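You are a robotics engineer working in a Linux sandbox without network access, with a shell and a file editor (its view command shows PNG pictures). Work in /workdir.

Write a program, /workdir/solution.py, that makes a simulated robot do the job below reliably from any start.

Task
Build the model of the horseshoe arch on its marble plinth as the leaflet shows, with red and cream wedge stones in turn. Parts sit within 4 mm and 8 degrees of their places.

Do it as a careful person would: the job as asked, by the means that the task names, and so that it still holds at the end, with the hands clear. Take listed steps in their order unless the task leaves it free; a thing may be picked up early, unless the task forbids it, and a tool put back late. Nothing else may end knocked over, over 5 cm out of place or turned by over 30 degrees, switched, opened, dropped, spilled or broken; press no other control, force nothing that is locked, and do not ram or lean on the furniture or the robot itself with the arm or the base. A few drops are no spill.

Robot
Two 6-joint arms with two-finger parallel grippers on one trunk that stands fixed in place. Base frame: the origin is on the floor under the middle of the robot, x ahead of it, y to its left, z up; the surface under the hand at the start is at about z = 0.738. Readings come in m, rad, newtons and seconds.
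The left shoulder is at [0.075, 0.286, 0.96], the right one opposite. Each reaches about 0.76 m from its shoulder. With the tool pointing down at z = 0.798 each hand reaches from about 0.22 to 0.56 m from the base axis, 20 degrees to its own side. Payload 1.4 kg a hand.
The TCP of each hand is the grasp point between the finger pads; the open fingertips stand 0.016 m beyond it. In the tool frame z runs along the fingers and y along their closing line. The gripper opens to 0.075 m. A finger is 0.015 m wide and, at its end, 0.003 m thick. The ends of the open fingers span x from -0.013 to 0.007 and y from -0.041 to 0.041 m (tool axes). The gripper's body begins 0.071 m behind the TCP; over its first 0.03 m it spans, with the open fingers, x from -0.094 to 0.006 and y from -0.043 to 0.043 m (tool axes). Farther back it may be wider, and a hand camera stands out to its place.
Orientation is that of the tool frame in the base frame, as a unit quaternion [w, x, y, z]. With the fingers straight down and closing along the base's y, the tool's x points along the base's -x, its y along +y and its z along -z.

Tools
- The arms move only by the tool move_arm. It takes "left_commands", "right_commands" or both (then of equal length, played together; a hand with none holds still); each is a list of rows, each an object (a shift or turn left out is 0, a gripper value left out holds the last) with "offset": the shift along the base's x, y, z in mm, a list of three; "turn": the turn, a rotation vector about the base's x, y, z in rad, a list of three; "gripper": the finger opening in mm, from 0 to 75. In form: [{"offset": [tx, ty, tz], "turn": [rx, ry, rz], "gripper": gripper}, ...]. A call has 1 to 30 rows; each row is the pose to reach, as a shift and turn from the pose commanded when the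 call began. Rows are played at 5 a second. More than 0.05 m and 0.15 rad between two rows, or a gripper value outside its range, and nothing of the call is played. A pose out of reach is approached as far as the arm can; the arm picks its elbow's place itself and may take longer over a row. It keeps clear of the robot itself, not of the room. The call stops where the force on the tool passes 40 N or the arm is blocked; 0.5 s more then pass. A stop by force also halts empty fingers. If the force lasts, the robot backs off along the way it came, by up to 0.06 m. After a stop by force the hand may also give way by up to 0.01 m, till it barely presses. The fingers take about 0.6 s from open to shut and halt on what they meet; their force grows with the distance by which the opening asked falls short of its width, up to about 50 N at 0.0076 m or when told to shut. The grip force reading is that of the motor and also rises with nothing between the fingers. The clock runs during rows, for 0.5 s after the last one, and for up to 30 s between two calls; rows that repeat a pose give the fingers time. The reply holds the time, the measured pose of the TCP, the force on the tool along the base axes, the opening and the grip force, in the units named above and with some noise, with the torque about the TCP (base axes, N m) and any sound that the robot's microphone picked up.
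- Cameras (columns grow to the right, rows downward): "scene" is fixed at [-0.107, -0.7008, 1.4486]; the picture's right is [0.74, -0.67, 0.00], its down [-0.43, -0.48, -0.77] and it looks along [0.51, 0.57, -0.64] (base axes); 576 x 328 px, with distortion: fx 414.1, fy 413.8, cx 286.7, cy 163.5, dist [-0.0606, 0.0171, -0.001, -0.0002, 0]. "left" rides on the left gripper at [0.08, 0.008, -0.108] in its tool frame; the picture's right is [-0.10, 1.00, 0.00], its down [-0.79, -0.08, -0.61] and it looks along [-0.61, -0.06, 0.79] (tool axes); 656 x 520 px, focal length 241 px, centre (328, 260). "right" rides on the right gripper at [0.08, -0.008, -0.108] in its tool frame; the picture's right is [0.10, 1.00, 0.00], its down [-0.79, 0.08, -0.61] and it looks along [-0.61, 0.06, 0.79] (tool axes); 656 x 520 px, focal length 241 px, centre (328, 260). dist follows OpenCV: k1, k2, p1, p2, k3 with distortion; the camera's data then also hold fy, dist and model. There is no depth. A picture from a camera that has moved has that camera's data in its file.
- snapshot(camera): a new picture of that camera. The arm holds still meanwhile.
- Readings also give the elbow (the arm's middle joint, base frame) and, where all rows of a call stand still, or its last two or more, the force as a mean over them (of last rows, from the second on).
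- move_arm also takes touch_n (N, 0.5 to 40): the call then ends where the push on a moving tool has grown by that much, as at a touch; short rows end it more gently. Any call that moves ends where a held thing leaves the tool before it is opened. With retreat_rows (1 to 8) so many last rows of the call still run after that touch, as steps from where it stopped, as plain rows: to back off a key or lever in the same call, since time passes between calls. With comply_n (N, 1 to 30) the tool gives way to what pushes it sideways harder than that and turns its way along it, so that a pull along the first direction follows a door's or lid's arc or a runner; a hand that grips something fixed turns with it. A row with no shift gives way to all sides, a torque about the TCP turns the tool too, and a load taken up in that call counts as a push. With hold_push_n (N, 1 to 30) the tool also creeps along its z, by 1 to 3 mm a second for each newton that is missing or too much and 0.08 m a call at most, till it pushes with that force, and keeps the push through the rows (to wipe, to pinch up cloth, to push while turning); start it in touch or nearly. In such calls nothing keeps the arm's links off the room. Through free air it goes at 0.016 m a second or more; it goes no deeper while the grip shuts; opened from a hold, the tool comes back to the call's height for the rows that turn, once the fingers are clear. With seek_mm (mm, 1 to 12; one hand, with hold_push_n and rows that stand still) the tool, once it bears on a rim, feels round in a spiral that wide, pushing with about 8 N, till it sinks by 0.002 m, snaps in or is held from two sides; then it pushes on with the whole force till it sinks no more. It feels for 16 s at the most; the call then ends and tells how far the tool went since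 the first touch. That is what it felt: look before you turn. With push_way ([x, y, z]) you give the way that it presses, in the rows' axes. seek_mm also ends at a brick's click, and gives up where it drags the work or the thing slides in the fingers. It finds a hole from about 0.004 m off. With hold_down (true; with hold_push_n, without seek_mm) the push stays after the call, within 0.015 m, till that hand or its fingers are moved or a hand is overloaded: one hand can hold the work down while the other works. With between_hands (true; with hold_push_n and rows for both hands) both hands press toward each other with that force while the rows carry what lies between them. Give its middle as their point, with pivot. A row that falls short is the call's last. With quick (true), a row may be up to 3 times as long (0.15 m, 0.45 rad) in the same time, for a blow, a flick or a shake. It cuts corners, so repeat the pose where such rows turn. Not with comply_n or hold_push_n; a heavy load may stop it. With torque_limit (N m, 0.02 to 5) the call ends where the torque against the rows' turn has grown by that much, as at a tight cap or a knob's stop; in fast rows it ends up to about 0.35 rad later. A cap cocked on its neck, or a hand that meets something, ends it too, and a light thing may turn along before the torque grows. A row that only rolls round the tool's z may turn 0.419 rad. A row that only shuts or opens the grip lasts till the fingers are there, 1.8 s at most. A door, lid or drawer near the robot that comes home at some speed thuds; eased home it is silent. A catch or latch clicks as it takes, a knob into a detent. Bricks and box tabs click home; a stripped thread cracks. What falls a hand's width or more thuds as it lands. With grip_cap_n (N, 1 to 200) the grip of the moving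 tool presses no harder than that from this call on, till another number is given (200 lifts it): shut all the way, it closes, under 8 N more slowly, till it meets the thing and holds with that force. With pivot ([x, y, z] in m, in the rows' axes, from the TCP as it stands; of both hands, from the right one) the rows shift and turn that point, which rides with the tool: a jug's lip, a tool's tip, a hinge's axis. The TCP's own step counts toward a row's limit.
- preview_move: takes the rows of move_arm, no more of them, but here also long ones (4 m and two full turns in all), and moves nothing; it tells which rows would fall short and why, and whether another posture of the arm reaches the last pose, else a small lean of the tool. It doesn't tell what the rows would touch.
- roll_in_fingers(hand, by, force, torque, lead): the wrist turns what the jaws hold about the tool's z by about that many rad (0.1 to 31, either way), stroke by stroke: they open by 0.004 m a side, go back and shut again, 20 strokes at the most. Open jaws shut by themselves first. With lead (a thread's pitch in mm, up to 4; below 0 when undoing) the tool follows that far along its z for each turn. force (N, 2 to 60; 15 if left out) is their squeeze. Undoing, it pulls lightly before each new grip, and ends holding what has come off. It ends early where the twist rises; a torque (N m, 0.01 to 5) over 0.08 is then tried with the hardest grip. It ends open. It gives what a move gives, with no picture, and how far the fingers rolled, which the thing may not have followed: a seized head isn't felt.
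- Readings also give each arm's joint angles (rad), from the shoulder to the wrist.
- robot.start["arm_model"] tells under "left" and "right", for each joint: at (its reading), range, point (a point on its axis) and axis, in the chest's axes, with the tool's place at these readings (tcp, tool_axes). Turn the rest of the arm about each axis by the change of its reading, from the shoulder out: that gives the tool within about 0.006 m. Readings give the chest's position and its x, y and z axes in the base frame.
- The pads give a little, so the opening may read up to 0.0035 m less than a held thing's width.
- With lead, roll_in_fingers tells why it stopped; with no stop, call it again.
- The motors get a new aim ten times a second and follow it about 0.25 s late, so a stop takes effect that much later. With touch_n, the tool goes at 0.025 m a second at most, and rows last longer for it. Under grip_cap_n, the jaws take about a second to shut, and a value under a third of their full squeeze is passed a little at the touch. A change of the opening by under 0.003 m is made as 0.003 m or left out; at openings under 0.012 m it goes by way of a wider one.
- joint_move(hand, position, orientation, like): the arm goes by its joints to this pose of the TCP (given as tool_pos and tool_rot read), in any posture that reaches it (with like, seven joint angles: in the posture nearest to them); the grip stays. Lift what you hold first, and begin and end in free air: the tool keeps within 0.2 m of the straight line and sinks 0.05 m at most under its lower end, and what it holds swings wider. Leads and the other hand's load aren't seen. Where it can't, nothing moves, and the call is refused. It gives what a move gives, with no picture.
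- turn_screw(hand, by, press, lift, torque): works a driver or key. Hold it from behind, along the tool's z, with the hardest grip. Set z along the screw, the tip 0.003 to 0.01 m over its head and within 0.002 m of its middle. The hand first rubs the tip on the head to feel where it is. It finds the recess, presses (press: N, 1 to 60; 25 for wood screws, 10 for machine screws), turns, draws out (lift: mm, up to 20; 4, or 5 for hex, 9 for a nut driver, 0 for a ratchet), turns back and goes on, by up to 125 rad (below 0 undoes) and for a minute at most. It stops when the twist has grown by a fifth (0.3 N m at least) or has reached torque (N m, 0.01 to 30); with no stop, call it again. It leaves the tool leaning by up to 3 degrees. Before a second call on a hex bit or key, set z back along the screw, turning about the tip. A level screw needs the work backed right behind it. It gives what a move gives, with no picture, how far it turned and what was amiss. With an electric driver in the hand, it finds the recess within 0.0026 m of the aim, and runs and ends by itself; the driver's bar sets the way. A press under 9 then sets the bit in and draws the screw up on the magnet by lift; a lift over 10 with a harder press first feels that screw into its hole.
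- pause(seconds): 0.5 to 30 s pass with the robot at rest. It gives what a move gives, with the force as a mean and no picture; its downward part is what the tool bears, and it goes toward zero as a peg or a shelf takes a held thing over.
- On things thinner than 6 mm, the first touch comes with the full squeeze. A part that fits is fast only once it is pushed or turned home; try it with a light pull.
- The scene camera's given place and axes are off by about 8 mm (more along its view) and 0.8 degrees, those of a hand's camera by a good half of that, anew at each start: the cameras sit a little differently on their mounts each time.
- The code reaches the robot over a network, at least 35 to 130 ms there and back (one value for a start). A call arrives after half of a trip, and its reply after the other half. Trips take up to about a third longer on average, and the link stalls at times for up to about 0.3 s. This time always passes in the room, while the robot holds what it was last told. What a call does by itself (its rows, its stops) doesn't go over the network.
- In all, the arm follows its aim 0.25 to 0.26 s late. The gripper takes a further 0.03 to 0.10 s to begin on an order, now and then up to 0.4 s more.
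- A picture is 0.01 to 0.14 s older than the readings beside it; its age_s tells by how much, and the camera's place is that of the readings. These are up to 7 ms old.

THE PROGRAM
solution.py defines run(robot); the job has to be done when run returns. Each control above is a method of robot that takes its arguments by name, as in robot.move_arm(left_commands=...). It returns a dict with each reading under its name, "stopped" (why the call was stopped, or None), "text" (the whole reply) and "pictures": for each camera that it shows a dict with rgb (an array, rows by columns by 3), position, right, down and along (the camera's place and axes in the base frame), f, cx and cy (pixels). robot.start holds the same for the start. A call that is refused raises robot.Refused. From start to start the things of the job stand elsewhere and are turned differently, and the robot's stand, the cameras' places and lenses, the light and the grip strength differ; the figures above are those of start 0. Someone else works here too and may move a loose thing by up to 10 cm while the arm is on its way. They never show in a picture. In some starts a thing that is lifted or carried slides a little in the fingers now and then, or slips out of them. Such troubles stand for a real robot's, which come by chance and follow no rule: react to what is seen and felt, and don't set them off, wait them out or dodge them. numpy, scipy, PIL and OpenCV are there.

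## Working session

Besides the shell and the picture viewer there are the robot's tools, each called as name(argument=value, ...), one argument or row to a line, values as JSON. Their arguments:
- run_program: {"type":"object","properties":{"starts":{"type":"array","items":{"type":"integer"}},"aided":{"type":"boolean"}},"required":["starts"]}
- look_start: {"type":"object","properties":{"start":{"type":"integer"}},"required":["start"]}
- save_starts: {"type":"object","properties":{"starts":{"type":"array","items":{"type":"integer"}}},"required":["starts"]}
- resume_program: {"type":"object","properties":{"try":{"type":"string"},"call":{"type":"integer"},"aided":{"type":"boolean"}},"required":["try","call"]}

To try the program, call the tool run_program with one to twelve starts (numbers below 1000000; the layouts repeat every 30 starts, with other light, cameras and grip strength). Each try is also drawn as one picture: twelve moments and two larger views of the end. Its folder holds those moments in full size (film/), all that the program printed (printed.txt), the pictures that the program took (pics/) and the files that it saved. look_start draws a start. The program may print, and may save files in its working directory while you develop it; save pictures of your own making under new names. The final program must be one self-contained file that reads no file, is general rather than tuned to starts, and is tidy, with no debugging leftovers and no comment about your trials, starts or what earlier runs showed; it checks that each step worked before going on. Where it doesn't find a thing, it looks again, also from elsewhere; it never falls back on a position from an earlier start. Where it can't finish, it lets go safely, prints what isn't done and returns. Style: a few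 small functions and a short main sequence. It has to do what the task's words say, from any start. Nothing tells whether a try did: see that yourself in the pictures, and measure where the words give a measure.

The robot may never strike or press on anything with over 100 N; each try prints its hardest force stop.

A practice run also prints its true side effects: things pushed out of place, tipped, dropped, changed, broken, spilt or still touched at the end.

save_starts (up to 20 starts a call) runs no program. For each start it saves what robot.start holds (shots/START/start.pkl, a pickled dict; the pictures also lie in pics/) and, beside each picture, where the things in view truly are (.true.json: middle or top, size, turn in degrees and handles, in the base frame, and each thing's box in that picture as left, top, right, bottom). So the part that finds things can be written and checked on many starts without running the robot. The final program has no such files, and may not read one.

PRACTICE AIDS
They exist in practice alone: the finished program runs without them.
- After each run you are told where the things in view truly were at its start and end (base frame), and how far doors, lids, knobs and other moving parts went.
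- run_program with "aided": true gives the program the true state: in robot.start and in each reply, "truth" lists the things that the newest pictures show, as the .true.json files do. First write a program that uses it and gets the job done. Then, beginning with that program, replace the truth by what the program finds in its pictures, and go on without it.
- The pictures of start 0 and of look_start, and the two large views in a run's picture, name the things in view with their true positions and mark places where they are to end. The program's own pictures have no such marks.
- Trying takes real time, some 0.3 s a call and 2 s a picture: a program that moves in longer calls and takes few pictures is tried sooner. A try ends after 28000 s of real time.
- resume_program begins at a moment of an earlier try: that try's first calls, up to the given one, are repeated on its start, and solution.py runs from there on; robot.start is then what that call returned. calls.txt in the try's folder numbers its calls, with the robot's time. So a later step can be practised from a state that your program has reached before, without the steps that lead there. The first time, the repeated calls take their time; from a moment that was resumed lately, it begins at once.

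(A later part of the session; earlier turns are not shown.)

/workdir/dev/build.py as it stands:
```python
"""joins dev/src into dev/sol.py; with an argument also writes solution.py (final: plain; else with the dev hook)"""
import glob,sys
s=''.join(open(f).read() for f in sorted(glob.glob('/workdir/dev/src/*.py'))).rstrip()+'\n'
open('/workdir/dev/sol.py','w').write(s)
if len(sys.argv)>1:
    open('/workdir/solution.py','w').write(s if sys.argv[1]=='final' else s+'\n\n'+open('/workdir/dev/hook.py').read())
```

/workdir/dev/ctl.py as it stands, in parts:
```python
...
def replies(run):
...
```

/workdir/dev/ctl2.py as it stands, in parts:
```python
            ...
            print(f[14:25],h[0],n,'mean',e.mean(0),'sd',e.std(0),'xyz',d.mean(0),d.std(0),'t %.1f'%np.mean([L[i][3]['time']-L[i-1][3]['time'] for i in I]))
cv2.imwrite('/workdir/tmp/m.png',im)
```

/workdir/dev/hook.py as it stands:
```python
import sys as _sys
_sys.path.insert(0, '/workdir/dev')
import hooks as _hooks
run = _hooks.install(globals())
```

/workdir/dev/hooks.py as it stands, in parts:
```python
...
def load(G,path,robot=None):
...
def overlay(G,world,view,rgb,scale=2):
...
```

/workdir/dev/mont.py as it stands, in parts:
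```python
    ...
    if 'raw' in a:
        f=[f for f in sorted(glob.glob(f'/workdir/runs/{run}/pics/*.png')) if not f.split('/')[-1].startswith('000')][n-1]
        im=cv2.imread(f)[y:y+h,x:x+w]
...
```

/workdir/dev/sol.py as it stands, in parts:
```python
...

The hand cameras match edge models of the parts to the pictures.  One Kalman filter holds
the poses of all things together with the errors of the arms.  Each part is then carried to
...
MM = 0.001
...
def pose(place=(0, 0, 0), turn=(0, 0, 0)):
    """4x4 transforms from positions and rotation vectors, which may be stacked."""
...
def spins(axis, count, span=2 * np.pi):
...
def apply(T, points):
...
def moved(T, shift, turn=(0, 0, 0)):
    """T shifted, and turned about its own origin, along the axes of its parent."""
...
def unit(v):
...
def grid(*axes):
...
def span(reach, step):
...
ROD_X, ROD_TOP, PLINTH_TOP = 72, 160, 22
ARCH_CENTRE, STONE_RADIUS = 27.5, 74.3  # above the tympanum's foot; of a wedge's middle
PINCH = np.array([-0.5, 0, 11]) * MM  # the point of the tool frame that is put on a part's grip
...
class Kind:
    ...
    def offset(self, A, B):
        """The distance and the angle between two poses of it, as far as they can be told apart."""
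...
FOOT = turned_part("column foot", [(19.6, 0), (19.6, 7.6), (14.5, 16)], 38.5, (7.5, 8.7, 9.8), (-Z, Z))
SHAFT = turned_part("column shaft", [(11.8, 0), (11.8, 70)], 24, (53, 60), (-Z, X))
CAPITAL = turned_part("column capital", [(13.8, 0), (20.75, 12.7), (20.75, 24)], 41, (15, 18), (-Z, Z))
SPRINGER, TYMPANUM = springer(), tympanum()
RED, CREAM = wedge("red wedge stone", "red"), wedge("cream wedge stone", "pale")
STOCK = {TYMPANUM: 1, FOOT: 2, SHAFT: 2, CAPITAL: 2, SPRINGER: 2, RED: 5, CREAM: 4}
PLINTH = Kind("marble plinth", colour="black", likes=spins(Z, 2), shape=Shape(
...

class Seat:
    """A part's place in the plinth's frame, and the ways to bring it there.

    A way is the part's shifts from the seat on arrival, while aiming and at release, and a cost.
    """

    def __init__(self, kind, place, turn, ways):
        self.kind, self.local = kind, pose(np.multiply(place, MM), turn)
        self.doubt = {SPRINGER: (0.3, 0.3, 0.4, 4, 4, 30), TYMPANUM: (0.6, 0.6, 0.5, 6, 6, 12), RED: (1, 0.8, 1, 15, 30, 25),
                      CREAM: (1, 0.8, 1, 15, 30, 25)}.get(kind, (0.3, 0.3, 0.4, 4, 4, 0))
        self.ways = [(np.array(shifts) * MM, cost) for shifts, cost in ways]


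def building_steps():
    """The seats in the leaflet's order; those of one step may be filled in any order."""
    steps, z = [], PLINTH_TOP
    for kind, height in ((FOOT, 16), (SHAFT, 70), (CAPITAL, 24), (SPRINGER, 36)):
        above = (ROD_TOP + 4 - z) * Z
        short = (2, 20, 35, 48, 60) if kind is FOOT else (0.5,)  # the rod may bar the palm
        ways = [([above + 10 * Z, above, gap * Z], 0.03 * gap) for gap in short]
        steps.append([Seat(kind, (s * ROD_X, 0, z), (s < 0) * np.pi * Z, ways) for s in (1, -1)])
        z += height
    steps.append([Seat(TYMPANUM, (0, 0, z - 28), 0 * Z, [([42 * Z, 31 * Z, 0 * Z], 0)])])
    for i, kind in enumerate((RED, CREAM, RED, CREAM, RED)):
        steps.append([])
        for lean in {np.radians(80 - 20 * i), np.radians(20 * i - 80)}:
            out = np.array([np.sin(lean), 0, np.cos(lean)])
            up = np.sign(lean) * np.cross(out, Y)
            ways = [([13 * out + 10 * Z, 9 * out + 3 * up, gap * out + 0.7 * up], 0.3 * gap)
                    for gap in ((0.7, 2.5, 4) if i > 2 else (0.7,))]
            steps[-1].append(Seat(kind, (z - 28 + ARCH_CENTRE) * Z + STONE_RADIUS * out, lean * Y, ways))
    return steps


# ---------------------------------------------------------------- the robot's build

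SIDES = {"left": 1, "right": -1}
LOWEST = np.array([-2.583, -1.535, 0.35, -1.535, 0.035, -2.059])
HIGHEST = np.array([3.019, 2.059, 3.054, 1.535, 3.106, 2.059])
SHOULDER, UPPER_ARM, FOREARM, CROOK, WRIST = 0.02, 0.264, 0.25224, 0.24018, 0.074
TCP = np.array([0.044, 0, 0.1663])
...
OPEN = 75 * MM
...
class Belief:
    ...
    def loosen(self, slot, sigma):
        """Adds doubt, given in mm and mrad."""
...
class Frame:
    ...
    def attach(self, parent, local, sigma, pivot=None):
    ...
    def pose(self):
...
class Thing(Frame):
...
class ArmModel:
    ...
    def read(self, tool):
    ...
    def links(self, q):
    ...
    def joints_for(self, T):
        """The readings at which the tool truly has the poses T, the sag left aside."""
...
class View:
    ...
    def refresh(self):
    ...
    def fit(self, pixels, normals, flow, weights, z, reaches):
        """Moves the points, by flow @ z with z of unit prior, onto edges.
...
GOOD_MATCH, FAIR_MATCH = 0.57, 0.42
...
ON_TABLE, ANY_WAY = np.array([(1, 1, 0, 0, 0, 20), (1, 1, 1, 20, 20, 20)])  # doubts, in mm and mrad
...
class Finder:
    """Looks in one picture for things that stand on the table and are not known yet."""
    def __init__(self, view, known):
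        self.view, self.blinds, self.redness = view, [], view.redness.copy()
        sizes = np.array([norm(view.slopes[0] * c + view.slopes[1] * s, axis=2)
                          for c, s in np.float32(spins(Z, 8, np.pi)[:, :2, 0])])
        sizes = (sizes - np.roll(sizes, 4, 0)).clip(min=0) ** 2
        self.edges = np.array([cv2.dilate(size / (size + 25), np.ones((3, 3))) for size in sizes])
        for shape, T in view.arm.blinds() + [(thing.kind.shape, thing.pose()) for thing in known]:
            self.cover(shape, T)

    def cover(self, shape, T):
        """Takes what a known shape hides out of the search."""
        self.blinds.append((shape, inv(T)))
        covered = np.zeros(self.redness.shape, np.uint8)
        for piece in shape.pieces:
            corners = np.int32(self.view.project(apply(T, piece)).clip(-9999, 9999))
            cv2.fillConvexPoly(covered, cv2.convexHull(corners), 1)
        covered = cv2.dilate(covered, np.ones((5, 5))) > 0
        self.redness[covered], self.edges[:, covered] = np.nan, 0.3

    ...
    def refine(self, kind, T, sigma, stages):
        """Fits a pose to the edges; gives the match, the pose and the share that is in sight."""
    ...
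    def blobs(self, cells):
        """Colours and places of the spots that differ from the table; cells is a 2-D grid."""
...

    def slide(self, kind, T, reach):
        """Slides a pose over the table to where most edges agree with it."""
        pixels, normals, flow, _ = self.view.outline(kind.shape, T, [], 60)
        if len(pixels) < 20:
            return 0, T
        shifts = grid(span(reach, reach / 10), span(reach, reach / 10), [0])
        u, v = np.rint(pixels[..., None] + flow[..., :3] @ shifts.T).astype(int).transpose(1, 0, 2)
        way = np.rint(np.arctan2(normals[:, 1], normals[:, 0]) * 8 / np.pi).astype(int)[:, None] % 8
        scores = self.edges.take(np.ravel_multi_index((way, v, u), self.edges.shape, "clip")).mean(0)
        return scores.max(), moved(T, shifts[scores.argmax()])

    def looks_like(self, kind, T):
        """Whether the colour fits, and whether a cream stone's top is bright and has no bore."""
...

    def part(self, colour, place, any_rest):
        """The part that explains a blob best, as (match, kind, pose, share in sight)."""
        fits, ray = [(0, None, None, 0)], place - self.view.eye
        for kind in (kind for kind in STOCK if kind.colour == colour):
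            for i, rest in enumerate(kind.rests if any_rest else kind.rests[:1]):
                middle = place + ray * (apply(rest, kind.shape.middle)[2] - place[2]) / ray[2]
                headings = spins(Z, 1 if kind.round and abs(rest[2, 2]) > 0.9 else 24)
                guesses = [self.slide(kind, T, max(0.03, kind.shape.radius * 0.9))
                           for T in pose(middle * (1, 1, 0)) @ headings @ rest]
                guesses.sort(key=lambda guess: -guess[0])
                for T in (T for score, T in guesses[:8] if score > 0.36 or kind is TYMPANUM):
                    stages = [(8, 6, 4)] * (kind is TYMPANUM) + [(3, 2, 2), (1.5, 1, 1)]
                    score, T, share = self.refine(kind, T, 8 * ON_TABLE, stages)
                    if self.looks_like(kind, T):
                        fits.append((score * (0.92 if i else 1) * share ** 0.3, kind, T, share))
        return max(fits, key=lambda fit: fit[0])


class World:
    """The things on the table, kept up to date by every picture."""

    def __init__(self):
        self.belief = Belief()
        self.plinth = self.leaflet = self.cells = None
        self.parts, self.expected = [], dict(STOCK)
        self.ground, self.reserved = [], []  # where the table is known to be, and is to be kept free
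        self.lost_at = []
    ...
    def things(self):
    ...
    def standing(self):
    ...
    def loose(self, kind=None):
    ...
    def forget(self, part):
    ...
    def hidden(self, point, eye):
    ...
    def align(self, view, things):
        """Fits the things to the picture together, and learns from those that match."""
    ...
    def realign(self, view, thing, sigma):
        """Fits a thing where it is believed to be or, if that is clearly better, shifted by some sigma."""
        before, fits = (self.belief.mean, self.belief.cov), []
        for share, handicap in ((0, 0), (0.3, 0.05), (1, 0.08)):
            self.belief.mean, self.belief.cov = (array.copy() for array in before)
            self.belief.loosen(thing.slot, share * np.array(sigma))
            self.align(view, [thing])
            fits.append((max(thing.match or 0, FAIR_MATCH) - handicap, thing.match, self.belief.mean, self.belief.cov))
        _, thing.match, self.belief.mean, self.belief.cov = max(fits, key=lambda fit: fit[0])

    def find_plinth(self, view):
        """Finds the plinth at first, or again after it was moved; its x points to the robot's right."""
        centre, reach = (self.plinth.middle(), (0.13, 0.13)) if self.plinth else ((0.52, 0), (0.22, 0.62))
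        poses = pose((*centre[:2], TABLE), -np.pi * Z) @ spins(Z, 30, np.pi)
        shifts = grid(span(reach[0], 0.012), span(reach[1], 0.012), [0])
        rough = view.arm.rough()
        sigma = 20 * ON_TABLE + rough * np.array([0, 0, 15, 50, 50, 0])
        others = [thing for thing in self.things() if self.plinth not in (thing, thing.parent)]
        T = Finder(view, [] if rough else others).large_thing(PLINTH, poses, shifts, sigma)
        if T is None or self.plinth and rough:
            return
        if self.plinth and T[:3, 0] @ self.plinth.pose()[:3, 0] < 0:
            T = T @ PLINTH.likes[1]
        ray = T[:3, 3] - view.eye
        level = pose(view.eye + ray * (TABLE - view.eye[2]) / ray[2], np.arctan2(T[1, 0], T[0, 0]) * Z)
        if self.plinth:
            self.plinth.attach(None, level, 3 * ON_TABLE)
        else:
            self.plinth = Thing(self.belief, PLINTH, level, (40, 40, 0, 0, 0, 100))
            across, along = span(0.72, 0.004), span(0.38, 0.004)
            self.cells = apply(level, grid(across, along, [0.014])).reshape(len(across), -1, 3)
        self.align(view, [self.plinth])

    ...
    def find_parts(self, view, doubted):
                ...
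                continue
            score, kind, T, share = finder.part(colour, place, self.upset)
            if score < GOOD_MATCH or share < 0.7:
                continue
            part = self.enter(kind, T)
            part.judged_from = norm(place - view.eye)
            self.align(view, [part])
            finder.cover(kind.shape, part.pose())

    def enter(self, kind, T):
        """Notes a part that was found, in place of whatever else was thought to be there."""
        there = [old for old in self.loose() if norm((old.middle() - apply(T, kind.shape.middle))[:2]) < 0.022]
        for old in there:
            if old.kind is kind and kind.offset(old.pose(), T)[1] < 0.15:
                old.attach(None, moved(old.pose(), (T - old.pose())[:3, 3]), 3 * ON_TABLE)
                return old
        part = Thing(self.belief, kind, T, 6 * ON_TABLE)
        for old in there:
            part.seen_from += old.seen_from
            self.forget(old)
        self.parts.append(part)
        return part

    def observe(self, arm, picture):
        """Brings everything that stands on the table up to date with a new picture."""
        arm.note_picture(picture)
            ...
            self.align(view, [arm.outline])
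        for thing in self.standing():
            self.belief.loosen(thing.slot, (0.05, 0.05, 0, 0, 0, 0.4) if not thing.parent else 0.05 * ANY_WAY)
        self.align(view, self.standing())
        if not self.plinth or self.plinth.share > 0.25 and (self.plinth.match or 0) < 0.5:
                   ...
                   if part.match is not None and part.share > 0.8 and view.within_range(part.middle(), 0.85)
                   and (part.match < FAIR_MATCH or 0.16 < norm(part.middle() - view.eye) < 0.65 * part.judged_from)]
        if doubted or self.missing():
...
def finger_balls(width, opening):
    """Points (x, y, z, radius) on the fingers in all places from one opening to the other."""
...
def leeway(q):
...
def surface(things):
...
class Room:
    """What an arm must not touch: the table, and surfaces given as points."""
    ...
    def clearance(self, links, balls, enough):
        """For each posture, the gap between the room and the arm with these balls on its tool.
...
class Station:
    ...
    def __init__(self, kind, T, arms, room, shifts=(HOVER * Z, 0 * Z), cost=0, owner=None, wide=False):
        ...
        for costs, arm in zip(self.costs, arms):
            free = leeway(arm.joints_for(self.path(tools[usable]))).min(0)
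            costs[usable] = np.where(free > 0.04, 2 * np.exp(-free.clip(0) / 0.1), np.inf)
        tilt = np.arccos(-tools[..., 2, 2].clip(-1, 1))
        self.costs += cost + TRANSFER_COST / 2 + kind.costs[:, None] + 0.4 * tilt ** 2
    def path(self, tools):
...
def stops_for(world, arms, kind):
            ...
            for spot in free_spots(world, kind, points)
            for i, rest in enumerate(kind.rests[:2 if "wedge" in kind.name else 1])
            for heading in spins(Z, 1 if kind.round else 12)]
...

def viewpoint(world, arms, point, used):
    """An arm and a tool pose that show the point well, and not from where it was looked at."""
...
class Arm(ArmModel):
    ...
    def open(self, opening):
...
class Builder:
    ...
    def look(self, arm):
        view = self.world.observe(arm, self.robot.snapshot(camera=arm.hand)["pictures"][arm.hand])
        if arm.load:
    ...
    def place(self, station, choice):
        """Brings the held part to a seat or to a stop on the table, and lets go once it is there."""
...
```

```bash
cd /workdir
python - <<'E'
import re
def sub(p,a,b,n=1):
    s=open(p).read(); assert s.count(a)>=1,(p,a); open(p,'w').write(s.replace(a,b) if n==0 else s.replace(a,b,n))
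def between(p,a,b,new):
    s=open(p).read(); i=s.index(a); j=s.index(b,i) if b else len(s); open(p,'w').write(s[:i]+new+s[j:])
open('dev/ed.py','w').write('''import glob
def F(n): return glob.glob(f'/workdir/dev/src/{n}_*.py')[0] if isinstance(n,int) else n
def sub(p,a,b):
    p=F(p); s=open(p).read(); assert s.count(a)==1,(p,a,s.count(a)); open(p,'w').write(s.replace(a,b))
def between(p,a,b,new):
    p=F(p); s=open(p).read(); assert s.count(a)==1,(a,s.count(a)); i=s.index(a); j=s.index(b,i+1) if b else len(s); open(p,'w').write(s[:i]+new+s[j:])
''')
E
cd dev && python - <<'E'
from ed import *
# ---- seats
between(20,'class Seat:','# ---------------------------------------------------------------- the robot','''class Seat:
    """A part's place in the plinth's frame, and the ways to bring it there.

    ways:   the part's shifts from the seat on arrival, while aiming and at release, and a cost
    doubt:  how far it may shift and turn once it is let go
    slack:  how far short of the release it may stop and still end up in its place
    """

    def __init__(self, kind, place, turn, ways, doubt, slack):
        self.kind, self.local = kind, pose(np.multiply(place, MM), turn)
        self.ways = [(np.array(shifts) * MM, cost) for shifts, cost in ways]
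        self.doubt, self.slack = np.array(doubt), slack * MM


def rod_seat(kind, side, z):
    above = (ROD_TOP + 5 - z) * Z
    gaps = (2, 20, 35, 48, 60) if kind is FOOT else (1,)  # the rod may bar the palm
    ways = [([above + 12 * Z, above, gap * Z], 0.03 * gap) for gap in gaps]
    doubt = (0.2, 0.2, 0.3, 3, 3, 0 if kind.round else 30)
    return Seat(kind, (side * ROD_X, 0, z), (side < 0) * np.pi * Z, ways, doubt, 4 if kind.round else 2.5)


def stone_seat(kind, lean, centre):
    out = np.array([np.sin(lean), 0, np.cos(lean)])
    up = np.sign(lean) * np.cross(out, Y)
    steep = abs(lean) < 0.5  # such a stone slides home by its own weight
    last = [11 * out + 3 * up, (3 if steep else 0.3) * out + 0.8 * up]
    ways = [([14 * out + rise * Z, *last], cost) for rise, cost in ((30 if steep else 16, 0), (8, 1))]
    return Seat(kind, centre * Z + STONE_RADIUS * out, lean * Y, ways, (1, 0.7, 1, 15, 25, 25), 2 if steep else 1.3)


def building_steps():
    """The seats in the leaflet's order; those of one step may be filled in any order."""
    steps, z = [], PLINTH_TOP
    for kind, height in ((FOOT, 16), (SHAFT, 70), (CAPITAL, 24), (SPRINGER, 8)):
        steps.append([rod_seat(kind, side, z) for side in (1, -1)])
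        z += height
    steps.append([Seat(TYMPANUM, z * Z, 0 * Z, [([44 * Z, 33 * Z, 0 * Z], 0)], (0.6, 0.6, 0.4, 4, 4, 12), 2.5)])
    for i, kind in enumerate((RED, CREAM, RED, CREAM, RED)):
        steps.append([stone_seat(kind, np.radians(lean), z + ARCH_CENTRE)
                      for lean in sorted({80 - 20 * i, 20 * i - 80}, reverse=True)])
    return steps


''')
sub(20,"27.5, 74.3","27.5, 74.1")
sub(20,"STOCK = {","STONES = (RED, CREAM)\nSTOCK = {")
# ---- finder
sub(40,"""        self.edges = np.array([cv2.dilate(size / (size + 25), np.ones((3, 3))) for size in sizes])
""","""        self.edges = np.array([[cv2.dilate(size / (size + 25), np.ones((width, width))) for size in sizes]
                               for width in (3, 7)])  # for small and for large outlines
""")
sub(40,"self.edges[:, covered]","self.edges[..., covered]")
sub(40,"def slide(self, kind, T, reach):","def slide(self, kind, T, edges):")
sub(40,"""        shifts = grid(span(reach, reach / 10), span(reach, reach / 10), [0])
""","""        reach = max(0.03, kind.shape.radius * 0.9)
        shifts = grid(span(reach, reach / 10), span(reach, reach / 10), [0])
""")
sub(40,"self.edges.take(np.ravel_multi_index((way, v, u), self.edges.shape","edges.take(np.ravel_multi_index((way, v, u), edges.shape")
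between(40,"    def part(self, colour","class World:",'''    def fits(self, kind, rest, place):
        """Fits of a part that lies in this way near the place, as (match, kind, pose, share in sight)."""
        ray = place - self.view.eye
        middle = place + ray * (apply(rest, kind.shape.middle)[2] - place[2]) / ray[2]
        large = int(kind.shape.radius * self.view.f / norm(ray) > 30)
        headings = spins(Z, 1 if kind.round and abs(rest[2, 2]) > 0.9 else 24)
        guesses = [self.slide(kind, T, self.edges[large]) for T in pose(middle * (1, 1, 0)) @ headings @ rest]
        for score, T in sorted(guesses, key=lambda guess: -guess[0])[:8]:
            if score > 0.36:
                score, T, share = self.refine(kind, T, 8 * ON_TABLE, [(8, 6, 4)] * large + [(3, 2, 2), (1.5, 1, 1)])
                if self.looks_like(kind, T):
                    yield score * share ** 0.3 * (1 if rest is kind.rests[0] else 0.92), kind, T, share

    def part(self, colour, place, any_rest):
        """The fit that explains a blob best."""
        fits = [fit for kind in STOCK if kind.colour == colour
                for rest in (kind.rests if any_rest else kind.rests[:1]) for fit in self.fits(kind, rest, place)]
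        return max(fits, key=lambda fit: fit[0], default=(0, None, None, 0))


''')
between(40,"            score, kind, T, share = finder.part(","    def observe(",'''            score, kind, T, share = finder.part(colour, place, self.upset)
            if score > GOOD_MATCH and share > 0.7:
                part = self.enter(kind, T, score)
                part.judged_from = norm(place - view.eye)
                self.align(view, [part])
                finder.cover(part.kind.shape, part.pose())

    def enter(self, kind, T, score):
        """Notes a part that was found, unless what was thought to be there fits as well."""
        there = [old for old in self.loose() if norm((old.middle() - apply(T, kind.shape.middle))[:2]) < 0.022]
        for old in there:
            if (old.match or 0) > score - 0.03:
                return old
            if old.kind is kind and kind.offset(old.pose(), T)[1] < 0.15:
                old.attach(None, moved(old.pose(), (T - old.pose())[:3, 3]), 3 * ON_TABLE)
                return old
        part = Thing(self.belief, kind, T, 6 * ON_TABLE)
        for old in there:
            part.seen_from += old.seen_from
            self.forget(old)
        self.parts.append(part)
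        return part

''')
sub(40,"""        for thing in self.standing():
            self.belief.loosen(thing.slot, (0.05, 0.05, 0, 0, 0, 0.4) if not thing.parent else 0.05 * ANY_WAY)
""","""        for thing in self.standing():
            self.belief.loosen(thing.slot, 0.06 * thing.seat.doubt if thing.seat else (0.05, 0.05, 0, 0, 0, 0.4))
""")
sub(40,"0.16 < norm(part.middle() - view.eye) <","norm(part.middle() - view.eye) <")
between(40,"        before, fits = (self.belief.mean, self.belief.cov), []","    def find_plinth",'''        before, fits = (self.belief.mean, self.belief.cov), []
        for share, handicap in ((0, 0), (0.3, 0.05), (1, 0.08)):
            self.belief.mean, self.belief.cov = (array.copy() for array in before)
            self.belief.loosen(thing.slot, share * np.array(sigma))
            self.align(view, [thing])
            fits.append((max(thing.match or 0, FAIR_MATCH) - handicap, thing.match, self.belief.mean, self.belief.cov))
            if fits[-1][0] > 0.8 or thing.share < 0.3:
                break
        _, thing.match, self.belief.mean, self.belief.cov = max(fits, key=lambda fit: fit[0])
        view.refresh()

''')
# ---- planning
sub(50,"""            free = leeway(arm.joints_for(self.path(tools[usable]))).min(0)
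            costs[usable] = np.where(free > 0.04, 2 * np.exp(-free.clip(0) / 0.1), np.inf)
""","""            q = arm.joints_for(self.path(tools[usable]))
            free = leeway(q).min(0)
            costs[usable] = np.where(free > 0.04, 2 * np.exp(-free.clip(0) / 0.1), np.inf)
            costs[usable] += (0.6 / q[-1, :, 2]) ** 4  # a stretched arm is unsteady
            for failed in arm.failures:
                costs += 2 * np.exp(-(((tools - failed) * (3, 3, 3, 30)) ** 2).sum((2, 3)))
""")
sub(50,'2 if "wedge" in kind.name else 1','2 if kind in STONES else 1')
between(50,"def viewpoint(",None,'''def viewpoint(world, arms, point, used, ideal=None):
    """An arm and a tool pose that show the point, not from where it was looked at before.

    The camera comes near the ideal place; with none it looks down from a forearm's length.
    """
    room, best = Room(surface(world.standing())), (np.inf, None, None)
    for arm in arms:
        turn, radius, z = grid(span(0.9, 0.15), np.arange(0.14, 0.56, 0.04), (1, 1.05, 1.1, 1.15)).T
        outward = pose(turn=np.outer(turn, Z))[:, :3, :3] @ unit((point - arm.socket[:3, 3]) * (1, 1, 0))
        eyes = arm.socket[:3, 3] * (1, 1, 0) + outward * radius[:, None] + np.outer(z, Z)
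        rays = unit(point - eyes)
        right = unit(np.cross(Z + outward * 0.7, rays))
        cameras = pose(eyes)
        cameras[:, :3, :3] = np.stack([right, np.cross(rays, right), rays], 2)
        tools = cameras @ pose(turn=-0.36 * X) @ inv(arm.mount)
        q = arm.joints_for(tools)
        costs = 0.08 * norm(q - arm.q, axis=1) + (3 * np.abs(norm(point - eyes, axis=1) - 0.36) + rays[:, 2]
                                                  if ideal is None else 6 * norm(eyes - ideal, axis=1))
        for eye in used:
            costs += np.exp(-(norm(eyes - eye, axis=1) / 0.13) ** 2)
        safe = (tools[:, 2, 3] > 0.92) if world.leaflet else (tools[:, 2, 3] > 1.03) & (radius < 0.31)
        costs[~safe | (leeway(q) < 0.1) | (eyes[:, 0] < 0.18)] = np.inf
        for i in np.argsort(costs):
            if costs[i] < best[0] and not world.hidden(point, eyes[i]) and room.clearance(
                    arm.links(q[i])[None], finger_balls(OPEN, OPEN), 0.05) >= 0.05:
                best = (costs[i], arm, tools[i])
    return best[1:]


''')
E
python build.py && cat > st.py <<'E'
"""load a checkpoint: from st import *; b=state(run,n)"""
from ctl import *
import sol,hooks,glob,json,time
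G=vars(sol)
def state(run,n=None):
    if n is None: n=max(int(f.split('/')[-1][:-4]) for f in glob.glob(f'/workdir/runs/{run}/state/*.pkl'))
    b=hooks.load(G,f'/workdir/runs/{run}/state/{n}.pkl')
    for a in b.arms: a.__dict__.setdefault('failures',[])
    return b
def pictures(run):
    st,L=replies(run); out={}; w={h:st[h+'_width'] for h in SIDES}
    files=[f for f in sorted(glob.glob(f'/workdir/runs/{run}/pics/*.png'),key=lambda f:int(f.split('/')[-1].split('_')[0])) if not f.split('/')[-1].startswith('000')]
    files=files[-sum(l[1]=='snapshot' for l in L):]
    for n,name,kw,r in L:
        if name=='snapshot':
            h=kw['camera']; out[len(out)+1]=(h,r['pictures'][h],files[len(out)],w[h])
        else: w={h:r[h+'_width'] for h in SIDES}
    return out
def see(b,P,i,out=None):
    h,p,f,w=P[i]; p=dict(p,rgb=cv2.imread(f)[...,::-1]); arm=b.arms[h=='right']; arm.width=w
    v=b.world.observe(arm,p)
    if out: cv2.imwrite('/workdir/tmp/m.png',hooks.overlay(G,b.world,v,p['rgb']))
    return v
E
python - <<'E'
from st import *
b=state('015_start0',235); P=pictures('015_start0'); t=time.time(); v=see(b,P,96); print(time.time()-t,[(p.kind.name,p.match,p.pose()[:3,3]*1e3) for p in b.world.parts if p.kind is SPRINGER])
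for i in (96,97,98):
  v=see(b,P,i); f=Finder(v,[t for t in b.world.things() if t.kind is not SPRINGER])
  for c,p in f.blobs(b.world.cells):
    if norm(p[:2]-(.39,-.37))<.05: print(i,c,p*1e3,sorted([(round(r[0],2),r[2][1,0].round(1)) for r in f.fits(SPRINGER,SPRINGER.rests[0],p)])[::-1][:5])
b=state('015_start9'); W=b.world
for used in ([],):
  for k in range(4):
    pt=apply(W.plinth.pose(),(0,0,.19)); a,T=viewpoint(W,b.arms,pt,used,apply(W.plinth.pose(),(0,-.26,.27))); used.append((T@a.mount)[:3,3]); print(a.hand,apply(inv(W.plinth.pose()),used[-1])*1e3,np.degrees(a.joints_for(T)),T[:3,2])
E
```

```text
0.5184392929077148 [('springer block', None, array([588.5, 181.4, 738. ])), ('springer block', np.float64(0.7738535964327451), array([ 390. , -364.9,  738. ]))]
96 pale [ 394.  -413.1  752. ] [(np.float64(0.62), np.float64(1.0)), (np.float64(0.62), np.float64(1.0)), (np.float64(0.62), np.float64(1.0)), (np.float64(0.26), np.float64(-1.0)), (np.float64(0.22), np.float64(0.0))]
96 pale [ 385.6 -385.2  752. ] [(np.float64(0.78), np.float64(-1.0)), (np.float64(0.78), np.float64(-1.0)), (np.float64(0.78), np.float64(-1.0)), (np.float64(0.62), np.float64(1.0)), (np.float64(0.62), np.float64(1.0))]
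96 pale [ 397.6 -385.   752. ] [(np.float64(0.78), np.float64(-1.0)), (np.float64(0.78), np.float64(-1.0)), (np.float64(0.78), np.float64(-1.0)), (np.float64(0.62), np.float64(1.0)), (np.float64(0.62), np.float64(1.0))]
96 pale [ 384.8 -333.2  752. ] [(np.float64(0.78), np.float64(-1.0)), (np.float64(0.78), np.float64(-1.0)), (np.float64(0.78), np.float64(-1.0)), (np.float64(0.39), np.float64(1.0)), (np.float64(0.39), np.float64(1.0))]
97 pale [ 393.8 -405.1  752. ] [(np.float64(0.74), np.float64(-1.0)), (np.float64(0.54), np.float64(1.0)), (np.float64(0.37), np.float64(1.0)), (np.float64(0.37), np.float64(1.0)), (np.float64(0.21), np.float64(0.0))]
97 pale [ 401.5 -381.   752. ] [(np.float64(0.74), np.float64(-1.0)), (np.float64(0.74), np.float64(-1.0)), (np.float64(0.74), np.float64(-1.0)), (np.float64(0.54), np.float64(1.0)), (np.float64(0.54), np.float64(1.0))]
97 pale [ 388.9 -337.2  752. ] [(np.float64(0.74), np.float64(-1.0)), (np.float64(0.74), np.float64(-1.0)), (np.float64(0.74), np.float64(-1.0)), (np.float64(0.37), np.float64(1.0)), (np.float64(0.3), np.float64(1.0))]
98 pale [ 389.3 -365.2  752. ] [(np.float64(0.71), np.float64(-1.0)), (np.float64(0.42), np.float64(1.0)), (np.float64(0.3), np.float64(1.0)), (np.float64(0.27), np.float64(0.0)), (np.float64(0.27), np.float64(-1.0))]
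98 pale [ 381.7 -393.3  752. ] [(np.float64(0.5), np.float64(1.0)), (np.float64(0.26), np.float64(-1.0)), (np.float64(0.24), np.float64(0.0)), (np.float64(0.21), np.float64(1.0)), (np.float64(0.2), np.float64(-1.0))]
left [   2.9 -246.8  262. ] [ 62.9  10.8 101.   37.5 142.1  30.1] [ 0.8  0.1 -0.5]
left [ -84.2 -264.1  362. ] [ 51.   -6.2  96.8  53.1 112.6  16.3] [ 0.7 -0.1 -0.7]
right [ 148.8 -221.2  312. ] [ 49.6  -6.7 108.8  31.2 106.4  13.2] [ 0.7  0.3 -0.7]
left [-195.4 -196.6  262. ] [  8.7 -14.3 127.7  16.6  51.3   0.9] [ 0.5 -0.7 -0.5]
```

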